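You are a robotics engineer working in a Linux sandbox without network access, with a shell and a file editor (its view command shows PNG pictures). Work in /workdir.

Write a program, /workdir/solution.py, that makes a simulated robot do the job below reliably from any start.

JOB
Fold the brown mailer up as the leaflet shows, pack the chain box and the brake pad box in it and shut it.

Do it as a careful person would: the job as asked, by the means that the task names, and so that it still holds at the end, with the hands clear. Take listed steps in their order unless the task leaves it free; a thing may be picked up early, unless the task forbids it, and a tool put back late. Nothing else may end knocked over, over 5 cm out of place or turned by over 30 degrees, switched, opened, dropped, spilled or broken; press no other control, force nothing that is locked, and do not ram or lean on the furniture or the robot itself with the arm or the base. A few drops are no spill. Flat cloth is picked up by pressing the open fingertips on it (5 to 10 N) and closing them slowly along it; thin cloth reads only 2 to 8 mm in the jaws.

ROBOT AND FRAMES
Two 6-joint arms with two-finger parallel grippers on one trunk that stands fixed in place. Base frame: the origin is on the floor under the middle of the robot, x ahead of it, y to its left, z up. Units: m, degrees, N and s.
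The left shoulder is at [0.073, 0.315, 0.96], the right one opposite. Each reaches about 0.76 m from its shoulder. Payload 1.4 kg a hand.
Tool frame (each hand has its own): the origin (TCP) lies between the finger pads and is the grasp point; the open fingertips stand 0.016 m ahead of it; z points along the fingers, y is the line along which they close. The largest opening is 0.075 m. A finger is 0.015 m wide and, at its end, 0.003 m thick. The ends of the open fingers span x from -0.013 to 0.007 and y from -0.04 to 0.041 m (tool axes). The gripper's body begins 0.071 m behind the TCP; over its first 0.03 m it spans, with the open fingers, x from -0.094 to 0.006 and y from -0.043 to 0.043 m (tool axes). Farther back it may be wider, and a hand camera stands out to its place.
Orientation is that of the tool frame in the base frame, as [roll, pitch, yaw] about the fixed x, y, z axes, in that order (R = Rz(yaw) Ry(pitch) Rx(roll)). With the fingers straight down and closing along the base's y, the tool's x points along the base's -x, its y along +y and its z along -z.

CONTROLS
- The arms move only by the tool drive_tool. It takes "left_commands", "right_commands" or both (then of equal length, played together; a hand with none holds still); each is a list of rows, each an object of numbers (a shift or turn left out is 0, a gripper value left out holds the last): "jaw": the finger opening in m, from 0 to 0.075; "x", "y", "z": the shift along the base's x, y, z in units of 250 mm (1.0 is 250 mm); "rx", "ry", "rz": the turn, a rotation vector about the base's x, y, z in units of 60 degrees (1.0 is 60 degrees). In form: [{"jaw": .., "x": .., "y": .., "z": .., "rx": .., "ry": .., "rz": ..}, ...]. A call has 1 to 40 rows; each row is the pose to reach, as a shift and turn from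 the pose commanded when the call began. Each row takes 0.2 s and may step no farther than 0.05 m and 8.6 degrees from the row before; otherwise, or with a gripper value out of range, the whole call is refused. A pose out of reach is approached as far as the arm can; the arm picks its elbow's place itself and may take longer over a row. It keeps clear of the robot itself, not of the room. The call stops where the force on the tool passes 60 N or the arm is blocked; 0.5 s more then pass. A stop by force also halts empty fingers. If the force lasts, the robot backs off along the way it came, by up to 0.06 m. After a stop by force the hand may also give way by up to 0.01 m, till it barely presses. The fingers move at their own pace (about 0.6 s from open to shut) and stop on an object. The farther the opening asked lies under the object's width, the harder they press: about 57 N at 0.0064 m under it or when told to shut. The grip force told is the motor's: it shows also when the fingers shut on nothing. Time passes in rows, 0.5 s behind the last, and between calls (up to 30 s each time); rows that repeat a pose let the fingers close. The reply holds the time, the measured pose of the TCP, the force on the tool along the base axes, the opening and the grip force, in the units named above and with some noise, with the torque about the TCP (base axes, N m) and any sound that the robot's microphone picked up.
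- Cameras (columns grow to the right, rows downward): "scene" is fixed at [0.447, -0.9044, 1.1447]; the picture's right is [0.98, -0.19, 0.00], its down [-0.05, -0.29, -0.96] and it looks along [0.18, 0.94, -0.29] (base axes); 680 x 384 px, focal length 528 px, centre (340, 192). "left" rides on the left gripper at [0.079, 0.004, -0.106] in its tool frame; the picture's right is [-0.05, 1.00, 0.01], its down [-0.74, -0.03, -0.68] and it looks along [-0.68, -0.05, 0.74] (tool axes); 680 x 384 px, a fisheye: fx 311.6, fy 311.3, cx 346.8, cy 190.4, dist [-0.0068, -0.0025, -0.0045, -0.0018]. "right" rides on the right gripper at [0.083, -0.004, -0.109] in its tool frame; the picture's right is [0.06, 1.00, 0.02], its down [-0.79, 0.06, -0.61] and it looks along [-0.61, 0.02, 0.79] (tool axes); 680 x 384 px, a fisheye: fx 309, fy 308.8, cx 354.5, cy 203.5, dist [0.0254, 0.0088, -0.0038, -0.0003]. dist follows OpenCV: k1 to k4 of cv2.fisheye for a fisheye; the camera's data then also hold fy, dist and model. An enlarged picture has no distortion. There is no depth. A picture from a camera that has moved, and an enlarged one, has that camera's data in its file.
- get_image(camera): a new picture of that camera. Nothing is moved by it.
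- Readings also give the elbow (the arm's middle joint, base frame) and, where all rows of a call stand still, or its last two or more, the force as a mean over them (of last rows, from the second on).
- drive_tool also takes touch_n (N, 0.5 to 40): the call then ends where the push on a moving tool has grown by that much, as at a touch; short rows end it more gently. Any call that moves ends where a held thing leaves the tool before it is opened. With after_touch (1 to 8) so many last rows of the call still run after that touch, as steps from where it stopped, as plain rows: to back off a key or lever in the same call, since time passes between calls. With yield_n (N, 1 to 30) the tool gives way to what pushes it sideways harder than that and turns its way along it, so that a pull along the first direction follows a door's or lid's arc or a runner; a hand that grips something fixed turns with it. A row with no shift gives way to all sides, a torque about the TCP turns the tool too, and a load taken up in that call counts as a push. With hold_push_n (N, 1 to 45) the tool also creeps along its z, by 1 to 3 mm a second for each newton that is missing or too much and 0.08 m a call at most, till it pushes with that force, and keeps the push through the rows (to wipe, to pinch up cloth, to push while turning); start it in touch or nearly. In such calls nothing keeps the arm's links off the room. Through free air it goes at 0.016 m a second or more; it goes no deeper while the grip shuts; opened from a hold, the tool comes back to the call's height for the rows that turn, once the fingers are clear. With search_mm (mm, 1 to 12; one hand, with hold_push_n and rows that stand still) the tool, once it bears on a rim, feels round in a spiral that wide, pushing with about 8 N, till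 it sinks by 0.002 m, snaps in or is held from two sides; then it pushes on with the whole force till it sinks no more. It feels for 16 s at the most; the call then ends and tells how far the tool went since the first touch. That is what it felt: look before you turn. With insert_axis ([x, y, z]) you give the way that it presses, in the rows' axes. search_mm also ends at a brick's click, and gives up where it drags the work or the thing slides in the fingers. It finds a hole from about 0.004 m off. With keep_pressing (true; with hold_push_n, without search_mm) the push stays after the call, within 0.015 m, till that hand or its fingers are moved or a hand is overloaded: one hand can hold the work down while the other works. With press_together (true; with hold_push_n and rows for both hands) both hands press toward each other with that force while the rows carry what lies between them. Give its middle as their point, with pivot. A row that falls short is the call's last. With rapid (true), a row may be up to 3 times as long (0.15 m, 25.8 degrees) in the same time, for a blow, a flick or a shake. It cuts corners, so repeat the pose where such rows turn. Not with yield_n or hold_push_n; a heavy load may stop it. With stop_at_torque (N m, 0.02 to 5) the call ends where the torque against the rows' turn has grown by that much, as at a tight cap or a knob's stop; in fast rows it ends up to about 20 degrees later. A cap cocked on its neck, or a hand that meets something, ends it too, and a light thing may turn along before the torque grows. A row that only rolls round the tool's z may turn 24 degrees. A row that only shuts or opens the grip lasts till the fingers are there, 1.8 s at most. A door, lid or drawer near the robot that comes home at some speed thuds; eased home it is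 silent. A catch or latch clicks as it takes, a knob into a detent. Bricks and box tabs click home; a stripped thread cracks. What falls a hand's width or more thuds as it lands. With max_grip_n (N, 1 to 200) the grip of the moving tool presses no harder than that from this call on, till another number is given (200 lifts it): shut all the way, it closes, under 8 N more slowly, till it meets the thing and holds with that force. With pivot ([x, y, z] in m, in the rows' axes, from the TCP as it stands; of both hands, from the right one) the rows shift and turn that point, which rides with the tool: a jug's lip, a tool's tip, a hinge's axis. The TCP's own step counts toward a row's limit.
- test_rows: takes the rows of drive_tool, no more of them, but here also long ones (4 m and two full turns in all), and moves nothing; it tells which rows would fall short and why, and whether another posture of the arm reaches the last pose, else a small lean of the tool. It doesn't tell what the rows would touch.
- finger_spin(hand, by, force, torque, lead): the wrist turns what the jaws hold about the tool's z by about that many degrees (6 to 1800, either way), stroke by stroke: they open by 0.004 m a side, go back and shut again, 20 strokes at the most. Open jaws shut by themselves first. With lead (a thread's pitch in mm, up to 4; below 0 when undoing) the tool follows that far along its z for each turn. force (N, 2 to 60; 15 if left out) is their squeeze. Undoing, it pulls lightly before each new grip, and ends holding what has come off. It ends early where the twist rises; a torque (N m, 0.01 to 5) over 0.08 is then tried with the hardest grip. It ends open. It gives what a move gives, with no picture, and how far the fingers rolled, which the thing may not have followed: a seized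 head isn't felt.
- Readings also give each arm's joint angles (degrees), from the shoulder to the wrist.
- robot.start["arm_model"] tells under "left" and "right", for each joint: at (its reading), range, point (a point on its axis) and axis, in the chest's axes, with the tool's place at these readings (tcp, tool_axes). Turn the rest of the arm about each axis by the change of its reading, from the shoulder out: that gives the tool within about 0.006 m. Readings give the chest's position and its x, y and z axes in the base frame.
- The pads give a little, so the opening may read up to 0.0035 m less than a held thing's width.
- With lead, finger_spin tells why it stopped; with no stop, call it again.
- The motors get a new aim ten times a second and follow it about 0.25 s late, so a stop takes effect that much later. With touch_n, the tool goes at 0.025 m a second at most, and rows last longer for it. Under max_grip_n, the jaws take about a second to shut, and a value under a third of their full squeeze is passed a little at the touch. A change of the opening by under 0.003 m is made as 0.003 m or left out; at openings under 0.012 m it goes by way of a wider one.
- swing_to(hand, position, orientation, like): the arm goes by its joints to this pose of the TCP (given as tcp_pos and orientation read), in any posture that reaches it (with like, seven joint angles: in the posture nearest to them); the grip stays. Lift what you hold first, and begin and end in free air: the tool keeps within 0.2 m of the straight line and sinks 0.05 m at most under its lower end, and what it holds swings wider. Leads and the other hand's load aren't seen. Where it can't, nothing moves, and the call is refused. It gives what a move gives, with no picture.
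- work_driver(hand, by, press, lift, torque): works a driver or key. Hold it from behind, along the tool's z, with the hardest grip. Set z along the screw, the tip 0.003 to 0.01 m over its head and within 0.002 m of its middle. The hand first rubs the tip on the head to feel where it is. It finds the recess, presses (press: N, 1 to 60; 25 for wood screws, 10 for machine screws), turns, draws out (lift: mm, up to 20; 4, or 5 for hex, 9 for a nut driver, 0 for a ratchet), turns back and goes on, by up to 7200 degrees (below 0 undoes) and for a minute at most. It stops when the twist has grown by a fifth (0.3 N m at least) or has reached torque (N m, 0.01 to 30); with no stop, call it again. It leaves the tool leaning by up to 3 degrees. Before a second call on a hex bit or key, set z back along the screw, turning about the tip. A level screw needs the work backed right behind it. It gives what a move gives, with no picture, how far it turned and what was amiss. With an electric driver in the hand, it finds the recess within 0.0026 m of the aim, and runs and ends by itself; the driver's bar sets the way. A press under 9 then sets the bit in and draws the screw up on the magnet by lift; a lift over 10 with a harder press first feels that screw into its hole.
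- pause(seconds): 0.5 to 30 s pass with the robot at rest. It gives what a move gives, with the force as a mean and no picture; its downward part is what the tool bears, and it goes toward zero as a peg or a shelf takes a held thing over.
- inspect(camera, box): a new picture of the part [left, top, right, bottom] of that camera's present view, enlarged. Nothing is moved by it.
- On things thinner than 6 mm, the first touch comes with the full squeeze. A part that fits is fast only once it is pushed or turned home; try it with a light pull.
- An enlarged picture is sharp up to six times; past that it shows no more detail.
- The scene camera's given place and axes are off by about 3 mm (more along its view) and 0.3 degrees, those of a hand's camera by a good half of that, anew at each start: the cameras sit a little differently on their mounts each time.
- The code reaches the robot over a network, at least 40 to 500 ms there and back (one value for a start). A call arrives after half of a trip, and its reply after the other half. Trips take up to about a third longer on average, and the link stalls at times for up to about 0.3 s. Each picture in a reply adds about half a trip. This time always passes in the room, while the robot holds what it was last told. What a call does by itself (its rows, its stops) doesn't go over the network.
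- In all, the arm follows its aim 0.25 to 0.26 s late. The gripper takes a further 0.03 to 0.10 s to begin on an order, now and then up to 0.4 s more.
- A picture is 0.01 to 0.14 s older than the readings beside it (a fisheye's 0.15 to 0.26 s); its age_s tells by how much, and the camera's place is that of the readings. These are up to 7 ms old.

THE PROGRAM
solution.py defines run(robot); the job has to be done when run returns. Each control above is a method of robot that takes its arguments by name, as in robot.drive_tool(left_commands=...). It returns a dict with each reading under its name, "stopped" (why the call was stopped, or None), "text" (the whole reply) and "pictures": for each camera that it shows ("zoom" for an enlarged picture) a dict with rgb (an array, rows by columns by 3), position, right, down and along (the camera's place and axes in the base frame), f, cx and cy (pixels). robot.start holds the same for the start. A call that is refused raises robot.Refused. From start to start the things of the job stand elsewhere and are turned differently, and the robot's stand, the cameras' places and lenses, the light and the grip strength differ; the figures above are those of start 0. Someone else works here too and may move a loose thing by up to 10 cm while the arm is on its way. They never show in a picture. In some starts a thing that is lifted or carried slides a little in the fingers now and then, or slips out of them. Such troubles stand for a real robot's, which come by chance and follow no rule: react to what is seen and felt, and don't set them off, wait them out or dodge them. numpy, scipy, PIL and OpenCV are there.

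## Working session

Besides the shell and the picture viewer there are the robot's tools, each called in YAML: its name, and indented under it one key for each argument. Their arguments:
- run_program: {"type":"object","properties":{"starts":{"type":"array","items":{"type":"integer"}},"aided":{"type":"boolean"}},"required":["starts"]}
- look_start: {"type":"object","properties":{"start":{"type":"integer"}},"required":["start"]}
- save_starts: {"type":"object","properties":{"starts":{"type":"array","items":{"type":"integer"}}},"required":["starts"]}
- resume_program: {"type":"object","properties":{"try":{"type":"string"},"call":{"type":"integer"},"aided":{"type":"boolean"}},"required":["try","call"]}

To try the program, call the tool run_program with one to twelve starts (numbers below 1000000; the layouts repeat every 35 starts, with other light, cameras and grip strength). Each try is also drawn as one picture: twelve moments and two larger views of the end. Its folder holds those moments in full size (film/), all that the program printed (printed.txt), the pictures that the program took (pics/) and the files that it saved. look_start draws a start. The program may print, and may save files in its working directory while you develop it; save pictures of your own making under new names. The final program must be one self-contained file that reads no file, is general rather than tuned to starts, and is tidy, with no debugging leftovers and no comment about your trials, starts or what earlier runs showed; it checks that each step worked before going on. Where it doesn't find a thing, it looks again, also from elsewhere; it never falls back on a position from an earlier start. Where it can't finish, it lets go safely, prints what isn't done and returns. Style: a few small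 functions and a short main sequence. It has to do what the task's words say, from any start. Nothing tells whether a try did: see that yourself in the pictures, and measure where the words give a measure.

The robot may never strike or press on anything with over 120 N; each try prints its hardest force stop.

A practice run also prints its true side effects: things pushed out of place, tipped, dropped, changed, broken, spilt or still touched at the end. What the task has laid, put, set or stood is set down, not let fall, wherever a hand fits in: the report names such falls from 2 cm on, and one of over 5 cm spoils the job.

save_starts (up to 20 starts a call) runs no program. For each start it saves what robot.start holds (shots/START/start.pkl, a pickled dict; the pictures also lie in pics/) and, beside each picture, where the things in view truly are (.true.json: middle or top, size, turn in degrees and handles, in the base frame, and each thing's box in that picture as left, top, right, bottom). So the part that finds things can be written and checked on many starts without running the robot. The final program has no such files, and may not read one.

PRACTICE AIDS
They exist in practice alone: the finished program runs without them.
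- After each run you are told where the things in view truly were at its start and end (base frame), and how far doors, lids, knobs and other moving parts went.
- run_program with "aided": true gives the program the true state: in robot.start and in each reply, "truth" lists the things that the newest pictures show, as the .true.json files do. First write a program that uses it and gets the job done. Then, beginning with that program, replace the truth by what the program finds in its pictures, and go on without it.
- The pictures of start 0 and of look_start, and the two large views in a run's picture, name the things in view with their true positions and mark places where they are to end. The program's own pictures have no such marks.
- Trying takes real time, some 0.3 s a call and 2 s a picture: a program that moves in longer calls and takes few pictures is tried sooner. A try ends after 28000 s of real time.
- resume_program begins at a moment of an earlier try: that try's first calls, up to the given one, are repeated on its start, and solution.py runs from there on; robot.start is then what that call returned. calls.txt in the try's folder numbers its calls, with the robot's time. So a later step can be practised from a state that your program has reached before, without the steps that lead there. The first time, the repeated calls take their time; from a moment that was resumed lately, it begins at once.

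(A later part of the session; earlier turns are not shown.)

```bash
cd /workdir && sed -n 800,1180p solution.py
```

```text
def tongs(mailer, side, point, out, toward_robot=0):
    """A hand that leans outward and closes across the mailer's x, turned about that toward the robot."""
    turn = about(np.multiply(point, (side, 1, 1)), X, toward_robot)
    return mailer.frame @ turn @ inv(mailer.frame) @ mailer.hand(side, point, 0, out)


def way_out(mailer, side, hand, height):
    """From a pose up, outward and to a place beside the mailer where a hand can turn freely."""
    x, y, z = carry(inv(mailer.frame), hand[:3, 3])
    z = max(z, height)
    stops = *[(x, y, z)] * 3, (side * max(side * x, 160), y, z), (185 * side, -15, 130)
    return [pose(hand[:3, :3], point) for point in carry(mailer.frame, stops)]


def withdraw(rig, mailer, side):
    if rig.arms[side].load.any():
        rig.press({side: 0 * Z})
    if side in rig.came_in:
        if rig.arms[side].jaw + 1.5 < rig.arms[side].opening < 30:
            rig.grip(side, 30)
        rig.trace({side: way_out(mailer, side, rig.arms[side].goal, rig.came_in.pop(side))}, 25)


def approach(rig, mailer, side, target, jaw, height=90):
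    withdraw(rig, mailer, side)
    *way, beside = way_out(mailer, side, target, height)
    rig.arms[side].jaw = jaw
    rig.glide({side: beside})
    rig.came_in[side] = height
    rig.trace({side: way[::-1] + [shift(z=up) @ target for up in (6, 3, 0)]}, 20)


def observe(rig, mailer, side, middle=(65, 25, 30)):
    """See where the mailer lies and how its creases stand: as they were, or as hoped for after working them."""
    views, states = [], [mailer.hoped, {}] if mailer.hoped else [{}]
    if LID in mailer.hoped:
        states += [{LID: 30}, {LID: 55}]
    doubts = {**{name: 3 for name, angle in mailer.angles.items() if angle % 90}, **dict.fromkeys(mailer.hoped, 10)}
    near = [0], (8, 8, 4)
    far = [25 * Z, -25 * Z, *(60 * heading(angle) for angle in range(0, 360, 60))], (30, 30, 12)
    withdraw(rig, mailer, side)
    for camera, enough in ((100, 0.42), (135, 0.38), (170, 0.3)):
        views.append(look_at(rig, side, mailer.hand(side, middle, 0)[:3, 3], 330, 10, -camera * side))
        for moves, astray in (near, far):
            guesses = [Mailer(mailer.place + move, mailer.mat, {**mailer.angles, **state})
                       for move in moves for state in states]
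            fits = [fit_mailer(guess, views, doubts, astray) for guess in guesses]
            fits = [fit for fit in fits if fit[0] > enough + 0.25 * (FLAP in mailer.hoped)]
            if fits:
                fitted = max(fits, key=lambda fit: (fit[0] - 0.3) * fit[1])[2]
                mailer.angles.update({name: fitted.angles[name] for name in mailer.hoped})
                for name in (FRONT_EAR[side], BACK_EAR[side], WING[side]):
                    if mailer.angles[BACK] > 70 and not mailer.locked(name):
                        mailer.angles[name] += scan_crease(fitted, views, name) - fitted.angles[name]
                mailer.place, mailer.hoped = fitted.place, {}
                return
    raise Trouble('the mailer does not look as it should')


def press_on(rig, mailer, side, spot, jaw):
    """Press down; on a wall's top also inward, or the leaning fingers would slide off it."""
    approach(rig, mailer, side, spot, jaw)
    rig.press({side: -28 * Z - 7 * side * mailer.frame[:3, 0] * (spot[2, 3] > 50)})
    if norm((rig.arms[side].hand - spot)[:3, 3]) > 45:
        raise Trouble('the holding hand slipped off')


def hold_down(rig, mailer, side, where=None):
    """Press the mailer on the mat, and see with the other hand that it is still where it was.

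    Open fingers press at a given place. Else the hand presses the floor, pinches its side wall once that stands,
    or presses on that wall's top once the lid is ready to come down.
    """
    for _ in range(4):
        if where:
            spot, jaw = mailer.hand(side, (*where, CARD), -where[1] / 3, 34 + where[0] / 25, -where[1] / 3), 70
        elif mailer.angles[FLAP] > 35:
            spot, jaw = finger(mailer, side, (92, 0, 63), 35, 15, 5), 5
        elif mailer.locked(INNER[side]):
            spot, jaw = finger(mailer, side, (89.5, -22, 48), 0, 38), None
        else:
            spot, jaw = mailer.hand(side, (44, 28, CARD), 0, 33, -46), 0
        if rig.arms[side].push.any() and norm(rig.arms[side].goal - spot) < 10:
            return
        if not where:
            withdraw(rig, mailer, -side)
        pinch_wall(rig, mailer, side, spot) if jaw is None else press_on(rig, mailer, side, spot, jaw)
        observe(rig, mailer, -side)
    raise Trouble('the mailer does not stay under the hand')


def pinch_wall(rig, mailer, side, spot):
    approach(rig, mailer, side, spot, 40)
    rig.grip(side, 0, 25)
    if not 5 < rig.arms[side].opening < 16:
        raise Trouble('a side wall was missed')
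    rig.press({side: -15 * Z})


def push_against(rig, mailer, side, outward, down=0):
    """Push along the mailer's x with one hand, while the holding hand pushes back."""
    push = outward * side * mailer.frame[:3, 0]
    rig.press({side: push - down * Z, -side: rig.arms[-side].push * Z - push / 2})


# ---------------------------------------------------------------- making room, packing

def mat_front(mailer, y):
    corners = mailer.mat[np.argsort(mailer.mat[:, 0])[:2]]
    return np.polyval(np.polyfit(corners[:, 1], corners[:, 0], 1), y)


def way_home(mailer):
    """The shift and turn that bring the mailer toward the place where both hands can work on it."""
    x, y, yaw = mailer.place
    return np.r_[412 - x, -y, np.clip(wrap(-90 - yaw), -55, 55)]


def find_box(rig, mailer, name):
    """Look for a box on one side of the mailer, then on the other."""
    for side in rig.arms:
        withdraw(rig, mailer, side)
    for side in (LEFT, RIGHT) if name == CHAIN else (RIGHT, LEFT):
        for x, y in ((410, 310), (410, 430), (360, 210), (470, 210)):
            place = spot_box(look_at(rig, side, np.array([x, -side * y, 0]), 380, -5, -100 * side), name)
            if place is not None:
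                return place
        rig.park(side)
    raise Trouble('the %s is not to be seen' % name)


def holds_box(arm, name):
    if abs(arm.opening - BOX_SIZE[name][1]) > 12:
        raise Trouble('the %s is not in the hand' % name)


def take_box(rig, name, place):
    """Close in on a box, looking again on the way, and pick it up; returns the hand's side and lean."""
    side = LEFT if place[1] > 0 else RIGHT
    arm = rig.arms[side]
    camera = bearing(arm.points[0][:2] - place[:2]) + 15 * side
    camera += wrap(place[2] - camera, 180)
    rig.park(-side)
    for distance in (260, 185):
        place = spot_box(look_at(rig, side, np.r_[place[:2], 18], distance, 6, camera), name)
        if place is None:
            raise Trouble('the %s is no longer there' % name)
        camera += wrap(place[2] - camera, 180)
    lean = np.interp(place[0] + 135 * heading(camera)[0], (150, 200), (3, 25))  # no room to lean near the robot
    arm.pickup = hand_at((*place[:2], 4), camera, lean, camera)
    rig.trace({side: [shift(z=up) @ arm.pickup for up in (26, 4, 0)]}, 20)
    if arm.lag[2] < -6:
        raise Trouble('a finger came down on the %s' % name)
    rig.grip(side, 0, 7)
    rig.wait(1)
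    rig.rise(side, height=22)
    holds_box(arm, name)
    return side, lean


def clear_box(rig, mailer, name):
    """Stand a box well to the side, unless it lies there."""
    place = find_box(rig, mailer, name)
    if abs(place[1]) < 275 + BOX_SIZE[name][0] / 2:
        side, lean = take_box(rig, name, place)
        y = -side * (300 + BOX_SIZE[name][0] / 2)
        spot = hand_at((np.clip(mat_front(mailer, y) + 80, 340, 480), y, 4), -90 * side, lean, -90 * side)
        rig.reach({side: spot}, 0, 35)
        rig.grip(side, 75)
        rig.rise(side, height=120)
        place = find_box(rig, mailer, name)
    return abs(place[1]) >= 275 + BOX_SIZE[name][0] / 2


def slide_blank(rig, mailer, move):
    """Slide the flat blank with a fingertip in each of two opposite nooks of its outline.

    A half-leaning finger digs itself into the mat, so a hand stands either upright or very flat.
    """
    def nook(side, part, gap=4):
        return carry(lying(*mailer.place + part * move), side * np.r_[139.4 + gap, np.copysign(55.3 + gap, move[2]), 0])

    def at(side, part, gap=4):
        point, shoulder = nook(side, part, gap), rig.arms[side].points[0]
        toward, distance = bearing(shoulder - point), norm((shoulder - point)[:2])
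        first, last = (norm((shoulder - nook(side, end))[:2]) for end in (0, 1))
        if first < 400 or first < last < 445:
            return hand_at(point, -105 * side, np.interp(distance, (425, 540), (-3, 25)), toward)
        return hand_at(point, toward + 80 * side, np.interp(distance, (320, 420), (5, 54)), toward)

    rig.reach({side: at(side, 0, 10) for side in rig.arms}, 0, 60)
    rig.press(dict.fromkeys(rig.arms, -2 * Z))
    for part in np.linspace(0, 1, 3 + int(norm(move * (1, 1, 3)) / 10)):
        rig.trace({side: [at(side, part)] for side in rig.arms}, 6)
        if any(norm(arm.lag) > 22 or norm(arm.force) > 33 for arm in rig.arms.values()):
            break
    else:
        for _ in range(2):
            rig.press({side: arm.push + (0.3, 0.3, 0) * arm.lag for side, arm in rig.arms.items()})
    rig.press(dict.fromkeys(rig.arms, 0 * Z))
    rig.trace({side: [shift(z=8) @ at(side, part, 16)] for side in rig.arms}, 6)
    rig.rise(LEFT, RIGHT, height=120)
    mailer.place = mailer.place + part * move


def square_blank(rig, mailer):
    """Lay the blank square before the robot."""
    for slack in (1, 1, 1.2, 1.5, 2, 2):
        rig.park(LEFT)
        view = look_at(rig, RIGHT, carry(mailer.frame, (0, 50, 0)), 350, 5)
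        fits = [fit_mailer(Mailer(place, mailer.mat), [view], {}) for place in (mailer.place, search_blank(view))]
        mailer.place = max(fits, key=lambda fit: fit[0])[2].place
        rig.park(RIGHT)
        if (abs(way_home(mailer)) / slack < (10, 15, 4)).all():
            return True
        slide_blank(rig, mailer, way_home(mailer))
    return False


def square_tray(rig, mailer, aside=0):
    """Slide the tray by its front wall back to its place, or so far to the left of that."""
    side = LEFT if mailer.place[1] > 0 else RIGHT
    point = behind_wall(mailer, FRONT, mailer.angles[FRONT], 35, 45, -CARD / 2)
    withdraw(rig, mailer, -side)
    rig.park(-side)
    approach(rig, mailer, side, tongs(mailer, side, point, 25), 40)
    rig.grip(side, 0, 30)
    mailer.place = mailer.place + way_home(mailer) + aside * Y
    rig.trace({side: [tongs(mailer, side, point, 25)]}, 5)
    rig.grip(side, 40)
    observe(rig, mailer, side)


def is_packed(rig, mailer, side, name, floor):
    """Look whether a box lies flat in the tray, at the given height."""
    rig.park(-side)
    places = (spot_box(look_at(rig, side, carry(mailer.frame, (0, 0, floor)), 380, -6, -camera * side), name, floor)
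              for camera in (135, 110, 160))
    packed = any(place is not None and norm((place - mailer.place)[:2]) < 50 for place in places)
    rig.park(side)
    return packed


def pack_box(rig, mailer, name, floor):
    """Set a box down in the tray and see that it lies there."""
    if name in mailer.taken and is_packed(rig, mailer, RIGHT, name, floor):
        return True
    place = find_box(rig, mailer, name)
    if abs(place[1]) < 230:
        square_tray(rig, mailer, -np.copysign(60, place[1]))
    side, lean = take_box(rig, name, place)
    arm = rig.arms[side]
    mailer.taken.add(name)
    observe(rig, mailer, -side)
    rig.park(-side)
    rig.rise(side, height=110)
    holds_box(arm, name)
    approach(rig, mailer, side, tongs(mailer, side, (0, 10, floor + 12), lean - 3, 16), 0, 100)
    holds_box(arm, name)
    rig.grip(side, max(arm.opening, 50) + 12)
    rig.trace({side: [arm.goal @ shift(z=-50)]})
    observe(rig, mailer, side)
    return is_packed(rig, mailer, side, name, floor)


# ---------------------------------------------------------------- the front and back walls

def behind_wall(mailer, wall, angle, x, radius, under):
    return mailer.spot(wall, (x, (54 + radius) * PANELS[wall][2][1], -under), {FLOOR: 0, wall: angle})


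def lift_wing(rig, mailer, side):
    """Push a finger's pad against a wing's edge and bend it up, so that a finger fits under it."""
    def edge(angle, gap=0):
        return finger(mailer, side, mailer.spot(WING[RIGHT], (135.4 + gap, 175, -0.5), {WING[RIGHT]: angle}), 8, 30, 40)

    inward = -side * mailer.frame[:3, 0]
    hold_down(rig, mailer, -side, (45, 170))
    approach(rig, mailer, side, edge(0, 5), 40)
    mailer.hoped = {WING[side]: 22}
    rig.press({side: -4 * Z})
    rig.arms[side].push = 11 * inward - 3 * Z
    rig.trace({side: [edge(0)]}, 1)
    rig.arms[side].push = 11 * inward
    rig.trace({side: [edge(15), edge(28)]}, 4)
    rig.arms[side].push = 7 * inward
    rig.trace({side: [edge(42)]}, 4)
    rig.ease(side, [edge(30), edge(25, 15)], 4)
    observe(rig, mailer, side, (70, 80, 0))
    return mailer.angles[WING[side]] > 10


def bend_back(rig, mailer, side):
    """Slide one finger in under a wing and bend the back wall part way up by the lid."""
    hold_down(rig, mailer, -side, (10, -5))
    approach(rig, mailer, side, finger(mailer, side, (146, 172, 4), 64, 25, 72), 72, 40)
    rig.trace({side: [finger(mailer, side, (92, 166, 5), 64, 25, 72)]})
    arc = [finger(mailer, side, behind_wall(mailer, BACK, angle, x, 108, under), lean, slant, 72)
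           for angle, x, under, lean, slant in ((4, 80, 0, 66, 25), (8, 66, 5, 68, 25), (16, 60, 7, 72, 20),
                                                (30, 60, 9, 76, 15), (48, 60, 10, 76, 15), (66, 60, 10, 76, 15),
                                                (84, 60, 10, 76, 15), (30, 175, 9, 76, 15))]
    mailer.hoped = {BACK: 34, WING[side]: 15}
    rig.labour(side, arc[:7], 8)
    rig.ease(side, arc[5:2:-1] + arc[7:])
    observe(rig, mailer, side, (50, 60, 30))
    return mailer.angles[BACK] > 26


def tip_up(rig, mailer, side):
    """Press the bent-up lid down on the mat: the blank rocks over, and the front wall stands clear of the mat."""
    arc = [finger(mailer, side, behind_wall(mailer, BACK, part * mailer.angles[BACK], 122, 112, -3), 0, 34, 72)
           for part in (1.5, 1, 0.6, 0.3)]
    withdraw(rig, mailer, -side)
    approach(rig, mailer, side, arc[0], 72, 130)
    mailer.hoped = {FLOOR: mailer.angles[BACK]}
    rig.trace({side: arc}, 6)
    rig.wait(2)
    rig.trace({side: arc[::-1]})
    observe(rig, mailer, side)
    if mailer.angles[FLOOR] < 10:
        raise Trouble('the blank did not rock over')


def raise_front(rig, mailer, side):
    """Crease the front wall far past upright and hold it there, as the card springs back."""
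    def at(angle):
        radius, under = np.interp(angle, (10, 70), (42, 47)), np.interp(angle, (10, 30, 90), (5, 12, 3))
        point = behind_wall(mailer, FRONT, angle, 45, radius, under)
        return mailer.hand(side, point, 0, 42, np.interp(angle, (50, 130), (-65, -25)))

    enough = 80 if mailer.angles[FRONT] < 65 else 70
    if mailer.angles[FRONT] < 20:
        tip_up(rig, mailer, side)
    arc = [*map(at, (10, 25, 40, 55, 70, 85, 100, 115, 130, 143, 148, 148))]
    approach(rig, mailer, side, shift(*20 * Z - 18 * mailer.frame[:3, 1]) @ arc[0], 0, 130)
    rig.trace({side: arc[:1]})
    press_on(rig, mailer, -side, tongs(mailer, -side, (-10, 33, CARD + 0.5), 35), 22)
    mailer.angles[FLOOR], mailer.hoped = 0, {FRONT: 85, FRONT_EAR[LEFT]: -7, FRONT_EAR[RIGHT]: -7}
    rig.labour(side, arc, 10)
    rig.wait(20)
    rig.ease(side, arc[:3:-1])
    hold_down(rig, mailer, side, (204, 0))
    return mailer.angles[FRONT] > enough


def raise_back(rig, mailer, side):
    """Crease the back wall likewise, by the lid, holding the blank by a side strip."""
    def at(angle, x=None):
        radius, under = np.interp(angle, (115, 143), (105, 70)), np.interp(angle, (45, 90, 140), (14, 10, 5))
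        point = behind_wall(mailer, BACK, angle, x or np.interp(angle, (85, 130), (60, 30)), radius, under)
        lean, slant = np.interp(angle, (18, 40, 85, 130), (66, 72, 72, 55)), np.interp(angle, (20, 70), (25, 12))
        return finger(mailer, side, point, lean, slant)

    hold_down(rig, mailer, -side, (204, 0))
    start = min(mailer.angles[BACK] - 5, 70)
    approach(rig, mailer, side, at(start, 175), 0)
    mailer.hoped = {BACK: 85, WING[-side]: 10}
    rig.labour(side, map(at, (*np.linspace(start, 130, 8), 143, 148, 148)), 10)
    rig.wait(20)
    rig.ease(side, [*map(at, range(145, 54, -15)), at(55, 175)])
    observe(rig, mailer, side)
    return mailer.angles[BACK] > (82.5 if start < 70 else 77)


# ---------------------------------------------------------------- the ears and the side walls

def fold_ear(rig, mailer, side, ear):
    def at(angle, out=0):
        flat_point = 129, way * np.interp(angle, (10, 60, 145), (66, 73, 64)), np.interp(angle, (0, 70), (-6, -4))
        point = mailer.spot(ear[RIGHT], flat_point, {ear[RIGHT]: angle, wall: np.interp(angle, (0, 30), (84, 88))})
        if wall == BACK:
            return mailer.hand(side, point + out * X, -90, 53, np.interp(angle, (-15, 35, 145), (-10, -45, -60)))
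        return mailer.hand(side, point + out * X, 0, 44, np.interp(angle, (0, 100), (-45, 0)))

    wall, way = (BACK, 1) if ear is BACK_EAR else (FRONT, -1)
    hold_down(rig, mailer, -side)
    approach(rig, mailer, side, at(-28, 35), 0)
    mailer.hoped = {ear[side]: 82}
    if not mailer.locked(wall):
```

```bash
cd /workdir && sed -n 1180,1501p solution.py
```

```text
    if not mailer.locked(wall):
        mailer.angles[wall] = 78  # it gives way a little
    rig.labour(side, [at(angle) for angle in (-28, -10, 10, 35, 60, 85, 110, 130, 146)], 5)
    rig.wait(12)
    rig.ease(side, [at(125), at(105), at(85), at(50), at(35, 45)])
    observe(rig, mailer, side, (50, 30 - 40 * way, 30))
    return mailer.angles[ear[side]] > 68


def square_walls(rig, mailer, side):
    """Push the front wall upright again, and the back wall by the bent wing, turning that back out of the way."""
    def wing(x, wall, angle):
        point = mailer.spot(WING[RIGHT], (x, 160, CARD / 2), {BACK: wall, LID: 0, WING[RIGHT]: angle})
        return mailer.hand(side, point, -angle, 35, -angle)

    hold_down(rig, mailer, -side)
    push = [mailer.hand(side, (75, y, 45), 0, 44, -45) for y in (-85, -57, -85)]
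    approach(rig, mailer, side, push[0], 0)
    rig.trace({side: push[1:2]}, 4)
    rig.trace({side: push[2:]}, 4)
    bent = np.clip(mailer.angles[WING[side]], 0, 18)
    approach(rig, mailer, side, wing(160, 80, bent), 60)
    rig.trace({side: [wing(106, 80, bent)]})
    mailer.hoped = {FRONT: 85, BACK: 84, WING[side]: 3}
    rig.grip(side, 0)
    rig.trace({side: [wing(106, 89, -1.2 * bent)]}, 2)
    rig.wait(5)
    rig.trace({side: [wing(106, 90, 0)]}, 2)
    rig.grip(side, 50)
    rig.trace({side: [wing(165, 86, 0)]}, 20)


def strip_slope(mailer, side):
    return sum(max(-3, mailer.angles[part[side]]) for part in (OUTER, RIM, INNER))


def lift_strip(rig, mailer, side):
    """Push a finger's pad against a side strip's end and bend the strip up, so that a finger fits under it."""
    def at(angle, radius):
        return finger(mailer, side, (156.3, 0, -0.5) + radius * rot(Y, -angle) @ X, np.clip(angle - 14, 10, 44), 14, 40)

    hold_down(rig, mailer, -side)
    approach(rig, mailer, side, at(0, 72), 40)
    mailer.hoped.update({OUTER[side]: 1, RIM[side]: 18, INNER[side]: 4})
    rig.trace({side: [at(0, 67)]}, 1.5)
    push_against(rig, mailer, side, -9, 3)
    rig.trace({side: [at(13, 67), at(26, 68)]}, 2)
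    for angle in range(36, 67 if strip_slope(mailer, side) < 3 else 87, 10):
        rig.arms[side].push = -6 * mailer.frame[:3, :3] @ (rot(Y, 28 - angle) @ X * (side, 1, 1))
        rig.trace({side: [at(angle, 70)]}, 3)
    rig.ease(side, [at(45, 70), at(20, 95)])
    push_against(rig, mailer, side, 0)


def roll_in(rig, mailer, side):
    """Raise the outer wall from under the strip's end; one finger then holds it while the other rolls the rest in."""
    def under(angle):
        point = (93.3, -10, 0) + (77 + angle / 15) * rot(Y, -angle) @ X
        jaw = np.interp(angle, (35, 80), (0, 43))
        return jaw, finger(mailer, side, point, np.interp(angle, (4, 70), (53, 60)), 25, -jaw)

    def astride(z, lean, jaw=26):
        return jaw, finger(mailer, side, (96.5, -10, z), lean, 25, jaw)

    arm = rig.arms[side]
    roll = [*map(astride, (58, 57, 56, 54, 50, 41, 32, 22), (60, 45, 30, 15, 0, 0, 0, 0))]
    approach(rig, mailer, side, finger(mailer, side, (240, -10, 6), 53, 25), 0)
    for x in (218, 204, 190, 170):
        rig.trace({side: [finger(mailer, side, (x, -10, 6), 53, 25)]})
        if norm(arm.lag) > 10:
            raise Trouble('the finger does not slide under the %s' % INNER[side])
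    # Creasing the wall's top swings the ears in under the inner wall: back off for them to spring out again.
    for stroke in ([*map(under, range(8, 93, 12)), astride(54, 60, 32), *roll[:5]], roll[1:]):
        arm.push = 0 * Z
        for arm.jaw, target in stroke:
            rig.labour(side, [target], 8)
            if arm.lag[2] < -16:
                raise Trouble('the %s is caught on an ear' % INNER[side])
    rig.ease(side, [finger(mailer, side, (85, -10, 22), 13, 25)])
    withdraw(rig, mailer, -side)
    rig.trace({side: [finger(mailer, side, (89, -10, 22), 0, 25)]})


def seat_tabs(rig, side):
    """Squeeze the rolled wall until its tabs have crept over the floor to their slots, then pull it down into them."""
    arm, rig.clicks = rig.arms[side], 0
    for _ in range(6):
        rig.grip(side, 0)
        rig.wait(6)
        if arm.opening < 11:
            break
        rig.grip(side, 34)
    for jaws in ((), (12.5, 7.5), (0,), (12.5, 8.3)):  # a lighter grip lets the outer finger slip
        if 6 < arm.opening < 11 and rig.clicks < 2:
            for jaw in jaws:
                rig.grip(side, jaw)
            rig.press({side: -35 * Z})
            rig.wait(12)
            rig.press({side: 0 * Z})
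    rig.grip(side, 30 if rig.clicks >= 2 else 75)
    return rig.clicks >= 2


def lock_side(rig, mailer, side):
    """Roll a side strip in over the ears and see that it stays."""
    if not all(mailer.angles[ear[side]] > 68 or fold_ear(rig, mailer, side, ear) for ear in (BACK_EAR, FRONT_EAR)):
        return False
    if not mailer.locked(FRONT):
        square_walls(rig, mailer, side)
    for _ in range(3):
        if strip_slope(mailer, side) < 10:
            lift_strip(rig, mailer, side)
        observe(rig, mailer, side, (130, 0, 0))
        if strip_slope(mailer, side) >= 10:
            break
    else:
        return False
    hold_down(rig, mailer, -side)
    mailer.hoped = {OUTER[side]: 52, RIM[side]: 46, INNER[side]: 35}  # where it springs to unless it locks
    roll_in(rig, mailer, side)
    if seat_tabs(rig, side):
        locked = FRONT, BACK, *(part[side] for part in (FRONT_EAR, BACK_EAR, OUTER, RIM, INNER))
        mailer.angles, mailer.hoped = {**mailer.angles, **dict.fromkeys(locked, 90)}, {}
    else:
        mailer.angles, mailer.hoped = {**mailer.angles, **mailer.hoped}, dict.fromkeys(mailer.hoped, 89)
    observe(rig, mailer, side)
    return mailer.locked(INNER[side])


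def press_home(rig, mailer):
    """Press on both side walls' tops, so that their tabs go right down in the slots."""
    for side in rig.arms:
        approach(rig, mailer, side, finger(mailer, side, (89, -5, 65), 4, 25), 0)
    rig.press({side: -30 * Z - side * mailer.frame[:3, 0] for side in rig.arms})
    rig.wait(10)
    borne = all(arm.force[2] > 10 for arm in rig.arms.values())
    rig.press(dict.fromkeys(rig.arms, 0 * Z))
    withdraw(rig, mailer, LEFT)
    observe(rig, mailer, RIGHT)
    return borne


# ---------------------------------------------------------------- shutting the lid

def fold_wing(rig, mailer, side):
    """Swing a wing round with one fingertip; the other finger comes to back the lid."""
    def at(angle):
        lid = np.interp(angle, (0, 20, 90), (0, 9, 0))
        tip = mailer.spot(WING[RIGHT], (122, 162, -2), {LID: lid, WING[RIGHT]: angle})
        rig.arms[side].jaw = jaw = 57 - tip[1] if angle > 90 else 43
        return tongs(mailer, side, tip + jaw / 2 * Y, 62)

    hold_down(rig, mailer, -side)
    approach(rig, mailer, side, at(-15), 43)
    mailer.hoped = {WING[side]: 93, LID: 0}
    for angle in (15, 40, 65, 90, 110, 125, 140, 152, 162):
        rig.labour(side, [at(angle)], 6)
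    rig.wait(12)
    for jaw in (35, 55, 75):
        rig.arms[side].jaw = jaw
        rig.ease(side, [tongs(mailer, side, (50, 59 - jaw / 2, 109), 62)], 4)
    withdraw(rig, mailer, side)
    withdraw(rig, mailer, -side)
    observe(rig, mailer, side, (60, 30, 110))
    return mailer.angles[WING[side]] > 80


def fold_flap(rig, mailer, side):
    """Pinch the tuck flap and turn it about its crease."""
    def at(lid, flap, y=231):
        return tongs(mailer, side, mailer.spot(FLAP, (20, y, 1.5), {BACK: 89, LID: lid, FLAP: flap}), 45, lid + flap)

    hold_down(rig, mailer, -side)
    approach(rig, mailer, side, at(mailer.angles[LID], mailer.angles[FLAP]), 50)
    mailer.hoped = {LID: -3, FLAP: 51}
    rig.grip(side, 0, 25)
    rig.arms[side].push = 3 * mailer.frame[:3, 1] - 8 * Z
    rig.trace({side: [at(-4, 10), at(-6, 30), at(-10, 60), at(-15, 91)]}, 3)
    rig.wait(20)
    rig.ease(side, [at(-8, 75), at(0, 52)], 3)
    rig.grip(side, 20)
    rig.trace({side: [at(0, 50, 295)]})
    withdraw(rig, mailer, side)
    withdraw(rig, mailer, -side)
    observe(rig, mailer, side, (60, 30, 130))
    return mailer.angles[FLAP] > 42


def tuck_flap(rig, mailer, side):
    """With one finger on the flap and one on the lid, bend the flap on and bring it in behind the front wall.

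    It is the flap's spring that keeps the lid shut, so the flap is bent no farther than it has to be.
    """
    start = max(0, mailer.angles[LID] - 4)
    arc = [mailer.spot(FLAP, (15, 264, -3), {LID: start + lid, FLAP: flap}) + 25 * rot(X, start) @ Y
           for lid, flap in ((0, 30), (0, 48), (6, 55), (8, 65), (8, 77), (8, 90), (8, 102))]
    approach(rig, mailer, side, tongs(mailer, side, arc[0], 45, start), 50, 130)
    rig.labour(side, [tongs(mailer, side, point, 45, start) for point in arc[1:]], 6)
    for lid in (18, 28, 36, 42, 45, 45, 46, 46, 48, 51, 54, 57, 61, 66):
        angles = {LID: max(lid, start + 8), FLAP: np.interp(lid, (18, 45), (106, 110))}
        front, back = mailer.spot(FLAP, (15, 261, -1), angles), mailer.spot(LID, (15, 183, -1), angles)
        rig.arms[side].jaw = norm(back - front)
        rig.labour(side, [tongs(mailer, side, (front + back) / 2, 45, bearing((back - front)[1:]))], 7)


def lower_lid(rig, mailer, side):
    """Take the finger off the tucked flap, while the one on the lid goes on down."""
    rig.arms[side].push = rig.arms[side].push * Y - 7 * Z
    for lid, jaw, turn in ((69, 52, 26), (72, 57, 15), (76, 62, 4), (81, 62, 0), (86, 62, 0), (90, 62, 0)):
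        point = mailer.spot(LID, (15, 183, -2), {LID: lid}) - jaw / 2 * rot(X, turn) @ Y
        rig.arms[side].jaw = jaw
        rig.labour(side, [tongs(mailer, side, point, 45, turn)])


def guide_flap(rig, mailer, side):
    """With the lid half shut, push the flap's edge back over the front wall and go in there like a shoehorn."""
    def at(flap, gap=0):
        lean = np.interp(flap, (85, 112), (0, 10))
        edge = mailer.spot(FLAP, (-25, 277, 0), {LID: 53, FLAP: flap})
        return tongs(mailer, side, edge - rot(X, lean) @ (0, 39 + gap, min(14, edge[2] - 72)), 38, lean)

    approach(rig, mailer, side, at(52, 15), 70)
    rig.labour(side, [*map(at, (52, 70, 85, 97, 105, 112)), *(shift(z=-down) @ at(118) for down in (2, 9, 17))], 7)


def press_lid(rig, mailer, side, guided):
    """Press down a lid whose flap is in, or is being guided in by the other hand."""
    arc = [tongs(mailer, side, mailer.spot(LID, (62 * guided, 192, -3), {LID: angle}), 52)
           for angle in (45, 60, 68, 75, 82, 90)]
    approach(rig, mailer, side, arc[0], 0, 110 if guided else 175)
    rig.labour(side, arc[1:4], 6)
    if guided:
        rig.ease(-side, [rig.arms[-side].goal @ shift(z=-45)], 4)
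        withdraw(rig, mailer, -side)
    rig.labour(side, arc[4:])


def shut_lid(rig, mailer, side):
    """Shut the lid from wherever it stands, keep it down a while and see that it stays."""
    lid = mailer.angles[LID]
    hold_down(rig, mailer, -side)
    mailer.hoped = {LID: 91, FLAP: 88}
    if lid < 47:
        tuck_flap(rig, mailer, side)
        lower_lid(rig, mailer, side)
    elif lid < 62:
        guide_flap(rig, mailer, side)
        side = -side
        press_lid(rig, mailer, side, True)
    else:
        press_lid(rig, mailer, side, False)
    rig.press({side: -9 * Z})
    rig.wait(20)
    withdraw(rig, mailer, side)
    withdraw(rig, mailer, -side)
    rig.wait(5)
    observe(rig, mailer, RIGHT)
    return mailer.angles[LID] > 87


# ---------------------------------------------------------------- the job

STEPS = [
    ('moving the chain box aside', clear_box, CHAIN),
    ('moving the brake pad box aside', clear_box, PADS),
    ('laying the blank square', square_blank),
    ('lifting a wing', lift_wing, RIGHT),
    ('bending the back wall', bend_back, RIGHT),
    ('raising the front wall', raise_front, RIGHT),
    ('raising the back wall', raise_back, LEFT),
    *(('folding the ' + ear[side], fold_ear, side, ear) for side in (LEFT, RIGHT) for ear in (BACK_EAR, FRONT_EAR)),
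    *(('locking the ' + INNER[side], lock_side, side) for side in (RIGHT, LEFT)),
    ('pressing the side walls home', press_home),
    ('packing the chain box', pack_box, CHAIN, CARD),
    ('packing the brake pad box', pack_box, PADS, CARD + BOX_SIZE[CHAIN][2]),
    *(('folding the ' + WING[side], fold_wing, side) for side in (LEFT, RIGHT)),
    ('folding the tuck flap', fold_flap, RIGHT),
    ('shutting the lid', shut_lid, RIGHT),
]


def let_go(rig, mailer):
    """Set a held box back where it lay and take the hands clear, the holding one last."""
    rig.wait(1)
    for side, arm in sorted(rig.arms.items(), key=lambda entry: -entry[1].push[2]):
        with suppress(Trouble, rig.robot.Refused):
            if arm.has_box and arm.pickup is not None:
                rig.reach({side: arm.pickup}, 0, max(25, arm.goal[2, 3]))
                rig.grip(side, 75)
            withdraw(rig, mailer, side)
            rig.rise(side)
            rig.park(side)


def attempt(rig, mailer, what, step, *arguments):
    """Repeat a step until it is seen to have worked."""
    for again in range(5):
        try:
            if mailer.hoped or again and any(mailer.angles.values()):
                observe(rig, mailer, LEFT if 'left' in what else RIGHT)
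            if mailer.angles[BACK] > 70 and mailer.angles[LID] < 15 and (abs(way_home(mailer)) > (25, 35, 12)).any():
                square_tray(rig, mailer)
            if step(rig, mailer, *arguments):
                return
            reason = 'it did not come out right'
        except (Trouble, rig.robot.Refused) as trouble:
            reason = trouble
            let_go(rig, mailer)
    let_go(rig, mailer)
    raise Trouble('%s failed: %s' % (what, reason))


def run(robot):
    rig, steps = Rig(robot), list(STEPS)
    try:
        mailer = survey(rig)
        while steps:
            attempt(rig, mailer, *steps[0])
            del steps[0]
        let_go(rig, mailer)
    except (Trouble, robot.Refused) as trouble:
        print('Stopped: %s. Not done: %s.' % (trouble, ', '.join(step[0] for step in steps)))
```

run_program:
  starts: [109,110,111,112,113,114,115,116,117,118,119,120]

```text
start 109: the program ran to its end; ended at 1348 s after 662 calls; force stops 0; side effects: none; picture: runs/110_start109/film.png
truly, at the start (base frame, m): brown mailer middle [0.471, 0.008, 0.748], turned -140.0 degrees; chain box middle [0.49, 0.37, 0.756], turned -120.0 degrees; brown mailer inside top [0.474, 0.004, 0.749], turned -140.0 degrees; brake pad box middle [0.481, -0.361, 0.755], turned 24.0 degrees; brown mailer front wall middle [0.417, 0.073, 0.748], turned to 0.0 degrees (shut 90.0, open 0.0); brown mailer right front ear middle [0.33, 0.0, 0.748], turned to -0.0 degrees (shut 90.0, open 0.0); brown mailer left front ear middle [0.505, 0.145, 0.748], turned to -0.0 degrees (shut 90.0, open 0.0); brown mailer right outer wall middle [0.375, -0.072, 0.748], turned to -0.0 degrees (shut 90.0, open 0.0); brown mailer right wall top middle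 [0.348, -0.095, 0.748], turned to -0.0 degrees (shut 90.0, open 0.0); brown mailer right inner wall middle [0.322, -0.116, 0.748], turned to -0.0 degrees (shut 90.0, open 0.0); brown mailer left outer wall middle [0.567, 0.087, 0.748], turned to -0.0 degrees (shut 90.0, open 0.0); brown mailer left wall top middle [0.594, 0.11, 0.748], turned to 0.0 degrees (shut 90.0, open 0.0); brown mailer back wall middle [0.526, -0.058, 0.748], turned to -0.0 degrees (shut 90.0, open 0.0); brown mailer right back ear middle [0.437, -0.13, 0.748], turned to 0.0 degrees (shut 90.0, open 0.0); brown mailer left inner wall middle [0.62, 0.132, 0.748], turned to 0.0 degrees (shut 90.0, open 0.0); brown mailer left back ear middle [0.612, 0.015, 0.748], turned to 0.0 degrees (shut 90.0, open 0.0)
truly, at the end (base frame, m): brown mailer middle [0.424, 0.0, 0.748], turned -83.0 degrees; chain box middle [0.439, 0.001, 0.759], turned 95.0 degrees; brown mailer inside top [0.428, 0.0, 0.749], turned -83.0 degrees; brake pad box middle [0.434, 0.002, 0.777], turned 97.0 degrees; brown mailer left wall top middle [0.413, 0.089, 0.811], turned to 92.1 degrees (shut 90.0, open 0.0); brown mailer right wall top middle [0.434, -0.09, 0.811], turned to 87.9 degrees (shut 90.0, open 0.0); brown mailer left outer wall middle [0.413, 0.093, 0.779], turned to 89.6 degrees (shut 90.0, open 0.0); brown mailer left inner wall middle [0.414, 0.086, 0.779], turned to 87.3 degrees (shut 90.0, open 0.0); brown mailer right outer wall middle [0.435, -0.093, 0.779], turned to 89.6 degrees (shut 90.0, open 0.0); brown mailer left lid wing middle [0.415, 0.079, 0.785], turned to 95.1 degrees (shut 90.0, open 0.0); brown mailer right inner wall middle [0.434, -0.086, 0.78], turned to 91.5 degrees (shut 90.0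, open 0.0); brown mailer right lid wing middle [0.434, -0.079, 0.785], turned to 95.2 degrees (shut 90.0, open 0.0)
truly, parts that move: brown mailer front wall turns from 90 (shut) to 0 (open) degrees: 0 at the start, 0 to 140.2 on the way, 89.3 at the end; brown mailer right front ear turns from 90 (shut) to 0 (open) degrees: -0 at the start, -11 to 144.2 on the way, 89.5 at the end; brown mailer left front ear turns from 90 (shut) to 0 (open) degrees: -0 at the start, -11 to 144.7 on the way, 89.5 at the end; brown mailer right outer wall turns from 90 (shut) to 0 (open) degrees: -0 at the start, -1.6 to 91.4 on the way, 89.6 at the end; brown mailer right wall top turns from 90 (shut) to 0 (open) degrees: -0 at the start, -0.3 to 90.2 on the way, 87.9 at the end; brown mailer right inner wall turns from 90 (shut) to 0 (open) degrees: -0 at the start, -0.5 to 111.8 on the way, 91.5 at the end; brown mailer left outer wall turns from 90 (shut) to 0 (open) degrees: -0 at the start, -2.1 to 90.4 on the way, 89.6 at the end; brown mailer left wall top turns from 90 (shut) to 0 (open) degrees: 0 at the start, -0.3 to 99.8 on the way, 92.1 at the end

start 110: the program ran to its end; ended at 1548 s after 731 calls; force stops 0; side effects: none; picture: runs/110_start110/film.png
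truly, at the start (base frame, m): brown mailer middle [0.462, 0.05, 0.735], turned -74.0 degrees; chain box middle [0.402, 0.417, 0.743], turned 90.0 degrees; brown mailer inside top [0.466, 0.052, 0.737], turned -74.0 degrees; brake pad box middle [0.426, -0.32, 0.742], turned 96.0 degrees; brown mailer left front ear middle [0.35, 0.137, 0.735], turned to -0.0 degrees (shut 90.0, open 0.0); brown mailer right front ear middle [0.412, -0.082, 0.735], turned to -0.0 degrees (shut 90.0, open 0.0); brown mailer front wall middle [0.38, 0.027, 0.735], turned to 0.0 degrees (shut 90.0, open 0.0); brown mailer left outer wall middle [0.428, 0.171, 0.735], turned to -0.0 degrees (shut 90.0, open 0.0); brown mailer left wall top middle [0.419, 0.204, 0.735], turned to 0.0 degrees (shut 90.0, open 0.0); brown mailer left inner wall middle [0.409, 0.237, 0.735], turned to 0.0 degrees (shut 90.0, open 0.0); brown mailer right outer wall middle [0.496, -0.07, 0.735], turned to -0.0 degrees (shut 90.0, open 0.0); brown mailer left back ear middle [0.512, 0.183, 0.735], turned to 0.0 degrees (shut 90.0, open 0.0); brown mailer right wall top middle [0.505, -0.103, 0.735], turned to 0.0 degrees (shut 90.0, open 0.0); brown mailer right inner wall middle [0.515, -0.136, 0.735], turned to 0.0 degrees (shut 90.0, open 0.0); brown mailer back wall middle [0.545, 0.074, 0.735], turned to -0.0 degrees (shut 90.0, open 0.0); brown mailer right back ear middle [0.574, -0.036, 0.735], turned to 0.0 degrees (shut 90.0, open 0.0)
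truly, at the end (base frame, m): brown mailer middle [0.419, 0.007, 0.735], turned -88.0 degrees; chain box middle [0.433, 0.007, 0.746], turned -89.0 degrees; brown mailer inside top [0.423, 0.007, 0.737], turned -88.0 degrees; brake pad box middle [0.435, 0.01, 0.764], turned 91.0 degrees; brown mailer left wall top middle [0.415, 0.097, 0.798], turned to 90.6 degrees (shut 90.0, open 0.0); brown mailer left outer wall middle [0.415, 0.1, 0.767], turned to 89.6 degrees (shut 90.0, open 0.0); brown mailer right wall top middle [0.422, -0.083, 0.798], turned to 87.8 degrees (shut 90.0, open 0.0); brown mailer left inner wall middle [0.416, 0.093, 0.767], turned to 88.8 degrees (shut 90.0, open 0.0); brown mailer left lid wing middle [0.417, 0.087, 0.773], turned to 95.2 degrees (shut 90.0, open 0.0); brown mailer right outer wall middle [0.422, -0.087, 0.767], turned to 89.6 degrees (shut 90.0, open 0.0); brown mailer right inner wall middle [0.422, -0.08, 0.767], turned to 91.5 degrees (shut 90.0, open 0.0); brown mailer right lid wing middle [0.423, -0.074, 0.773], turned to 94.2 degrees (shut 90.0, open 0.0); red towel middle [0.676, 0.561, 0.749], its own corners [[0.71, 0.501, 0.734], [0.768, 0.573, 0.734], [0.587, 0.594, 0.734], [0.598, 0.433, 0.734]], 35% lying open
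truly, parts that move: brown mailer left front ear turns from 90 (shut) to 0 (open) degrees: -0 at the start, -24.4 to 144.1 on the way, 89.5 at the end; brown mailer right front ear turns from 90 (shut) to 0 (open) degrees: -0 at the start, -24.4 to 145.8 on the way, 89.5 at the end; brown mailer front wall turns from 90 (shut) to 0 (open) degrees: 0 at the start, 0 to 145.2 on the way, 89.3 at the end; brown mailer left outer wall turns from 90 (shut) to 0 (open) degrees: -0 at the start, -1.5 to 90.5 on the way, 89.6 at the end; brown mailer left wall top turns from 90 (shut) to 0 (open) degrees: 0 at the start, 0 to 99.9 on the way, 90.6 at the end; brown mailer left inner wall turns from 90 (shut) to 0 (open) degrees: 0 at the start, -0.1 to 109.5 on the way, 88.8 at the end; brown mailer right outer wall turns from 90 (shut) to 0 (open) degrees: -0 at the start, -0 to 90.7 on the way, 89.6 at the end; brown mailer left back ear turns from 90 (shut) to 0 (open) degrees: 0 at the start, -12 to 141.8 on the way, 89.5 at the end

start 111: the program ran to its end; ended at 1465 s after 694 calls; force stops 0; side effects: none; picture: runs/110_start111/film.png
truly, at the start (base frame, m): brown mailer middle [0.375, 0.171, 0.738], turned -54.0 degrees; chain box middle [0.369, 0.47, 0.746], turned 4.0 degrees; brown mailer inside top [0.379, 0.174, 0.74], turned -54.0 degrees; brake pad box middle [0.369, -0.261, 0.745], turned 85.0 degrees; brown mailer left inner wall middle [0.261, 0.328, 0.738], turned to 0.0 degrees (shut 90.0, open 0.0); brown mailer left wall top middle [0.281, 0.3, 0.738], turned to 0.0 degrees (shut 90.0, open 0.0); brown mailer left back ear middle [0.376, 0.313, 0.738], turned to 0.0 degrees (shut 90.0, open 0.0); red towel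 middle [0.567, 0.644, 0.753], its own corners [[0.605, 0.586, 0.738], [0.659, 0.662, 0.738], [0.477, 0.67, 0.738], [0.498, 0.511, 0.738]], 35% lying open; brown mailer left lid wing middle [0.45, 0.357, 0.738], turned to 0.0 degrees (shut 90.0, open 0.0); brown mailer left outer wall middle [0.302, 0.272, 0.738], turned to -0.0 degrees (shut 90.0, open 0.0); club jersey middle [0.686, -0.395, 0.772], its own corners (two of the hem, then the upper outer ends) [[0.606, -0.391, 0.739], [0.682, -0.372, 0.738], [0.704, -0.493, 0.738], [0.625, -0.323, 0.74]], the middle of its top edge [0.779, -0.446, 0.738], 17% lying open; brown mailer left front ear middle [0.24, 0.214, 0.738], turned to -0.0 degrees (shut 90.0, open 0.0)
truly, at the end (base frame, m): brown mailer middle [0.434, 0.012, 0.738], turned -84.0 degrees; chain box middle [0.45, 0.013, 0.749], turned -86.0 degrees; brown mailer inside top [0.438, 0.013, 0.74], turned -84.0 degrees; brake pad box middle [0.442, 0.016, 0.767], turned 94.0 degrees; brown mailer left wall top middle [0.426, 0.102, 0.801], turned to 91.4 degrees (shut 90.0, open 0.0); brown mailer left outer wall middle [0.425, 0.105, 0.77], turned to 89.6 degrees (shut 90.0, open 0.0); red towel middle [0.567, 0.644, 0.753], its own corners [[0.605, 0.586, 0.738], [0.659, 0.662, 0.738], [0.477, 0.67, 0.738], [0.498, 0.511, 0.738]], 35% lying open; brown mailer left inner wall middle [0.426, 0.098, 0.77], turned to 88.0 degrees (shut 90.0, open 0.0); brown mailer left lid wing middle [0.428, 0.092, 0.776], turned to 94.7 degrees (shut 90.0, open 0.0); brown mailer right wall top middle [0.443, -0.077, 0.801], turned to 93.1 degrees (shut 90.0, open 0.0); brown mailer right inner wall middle [0.443, -0.074, 0.77], turned to 86.2 degrees (shut 90.0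, open 0.0); club jersey middle [0.686, -0.395, 0.772], its own corners (two of the hem, then the upper outer ends) [[0.606, -0.391, 0.739], [0.682, -0.372, 0.738], [0.704, -0.493, 0.738], [0.625, -0.323, 0.74]], the middle of its top edge [0.779, -0.446, 0.738], 17% lying open; brown mailer right lid wing middle [0.443, -0.067, 0.776], turned to 94.6 degrees (shut 90.0, open 0.0)
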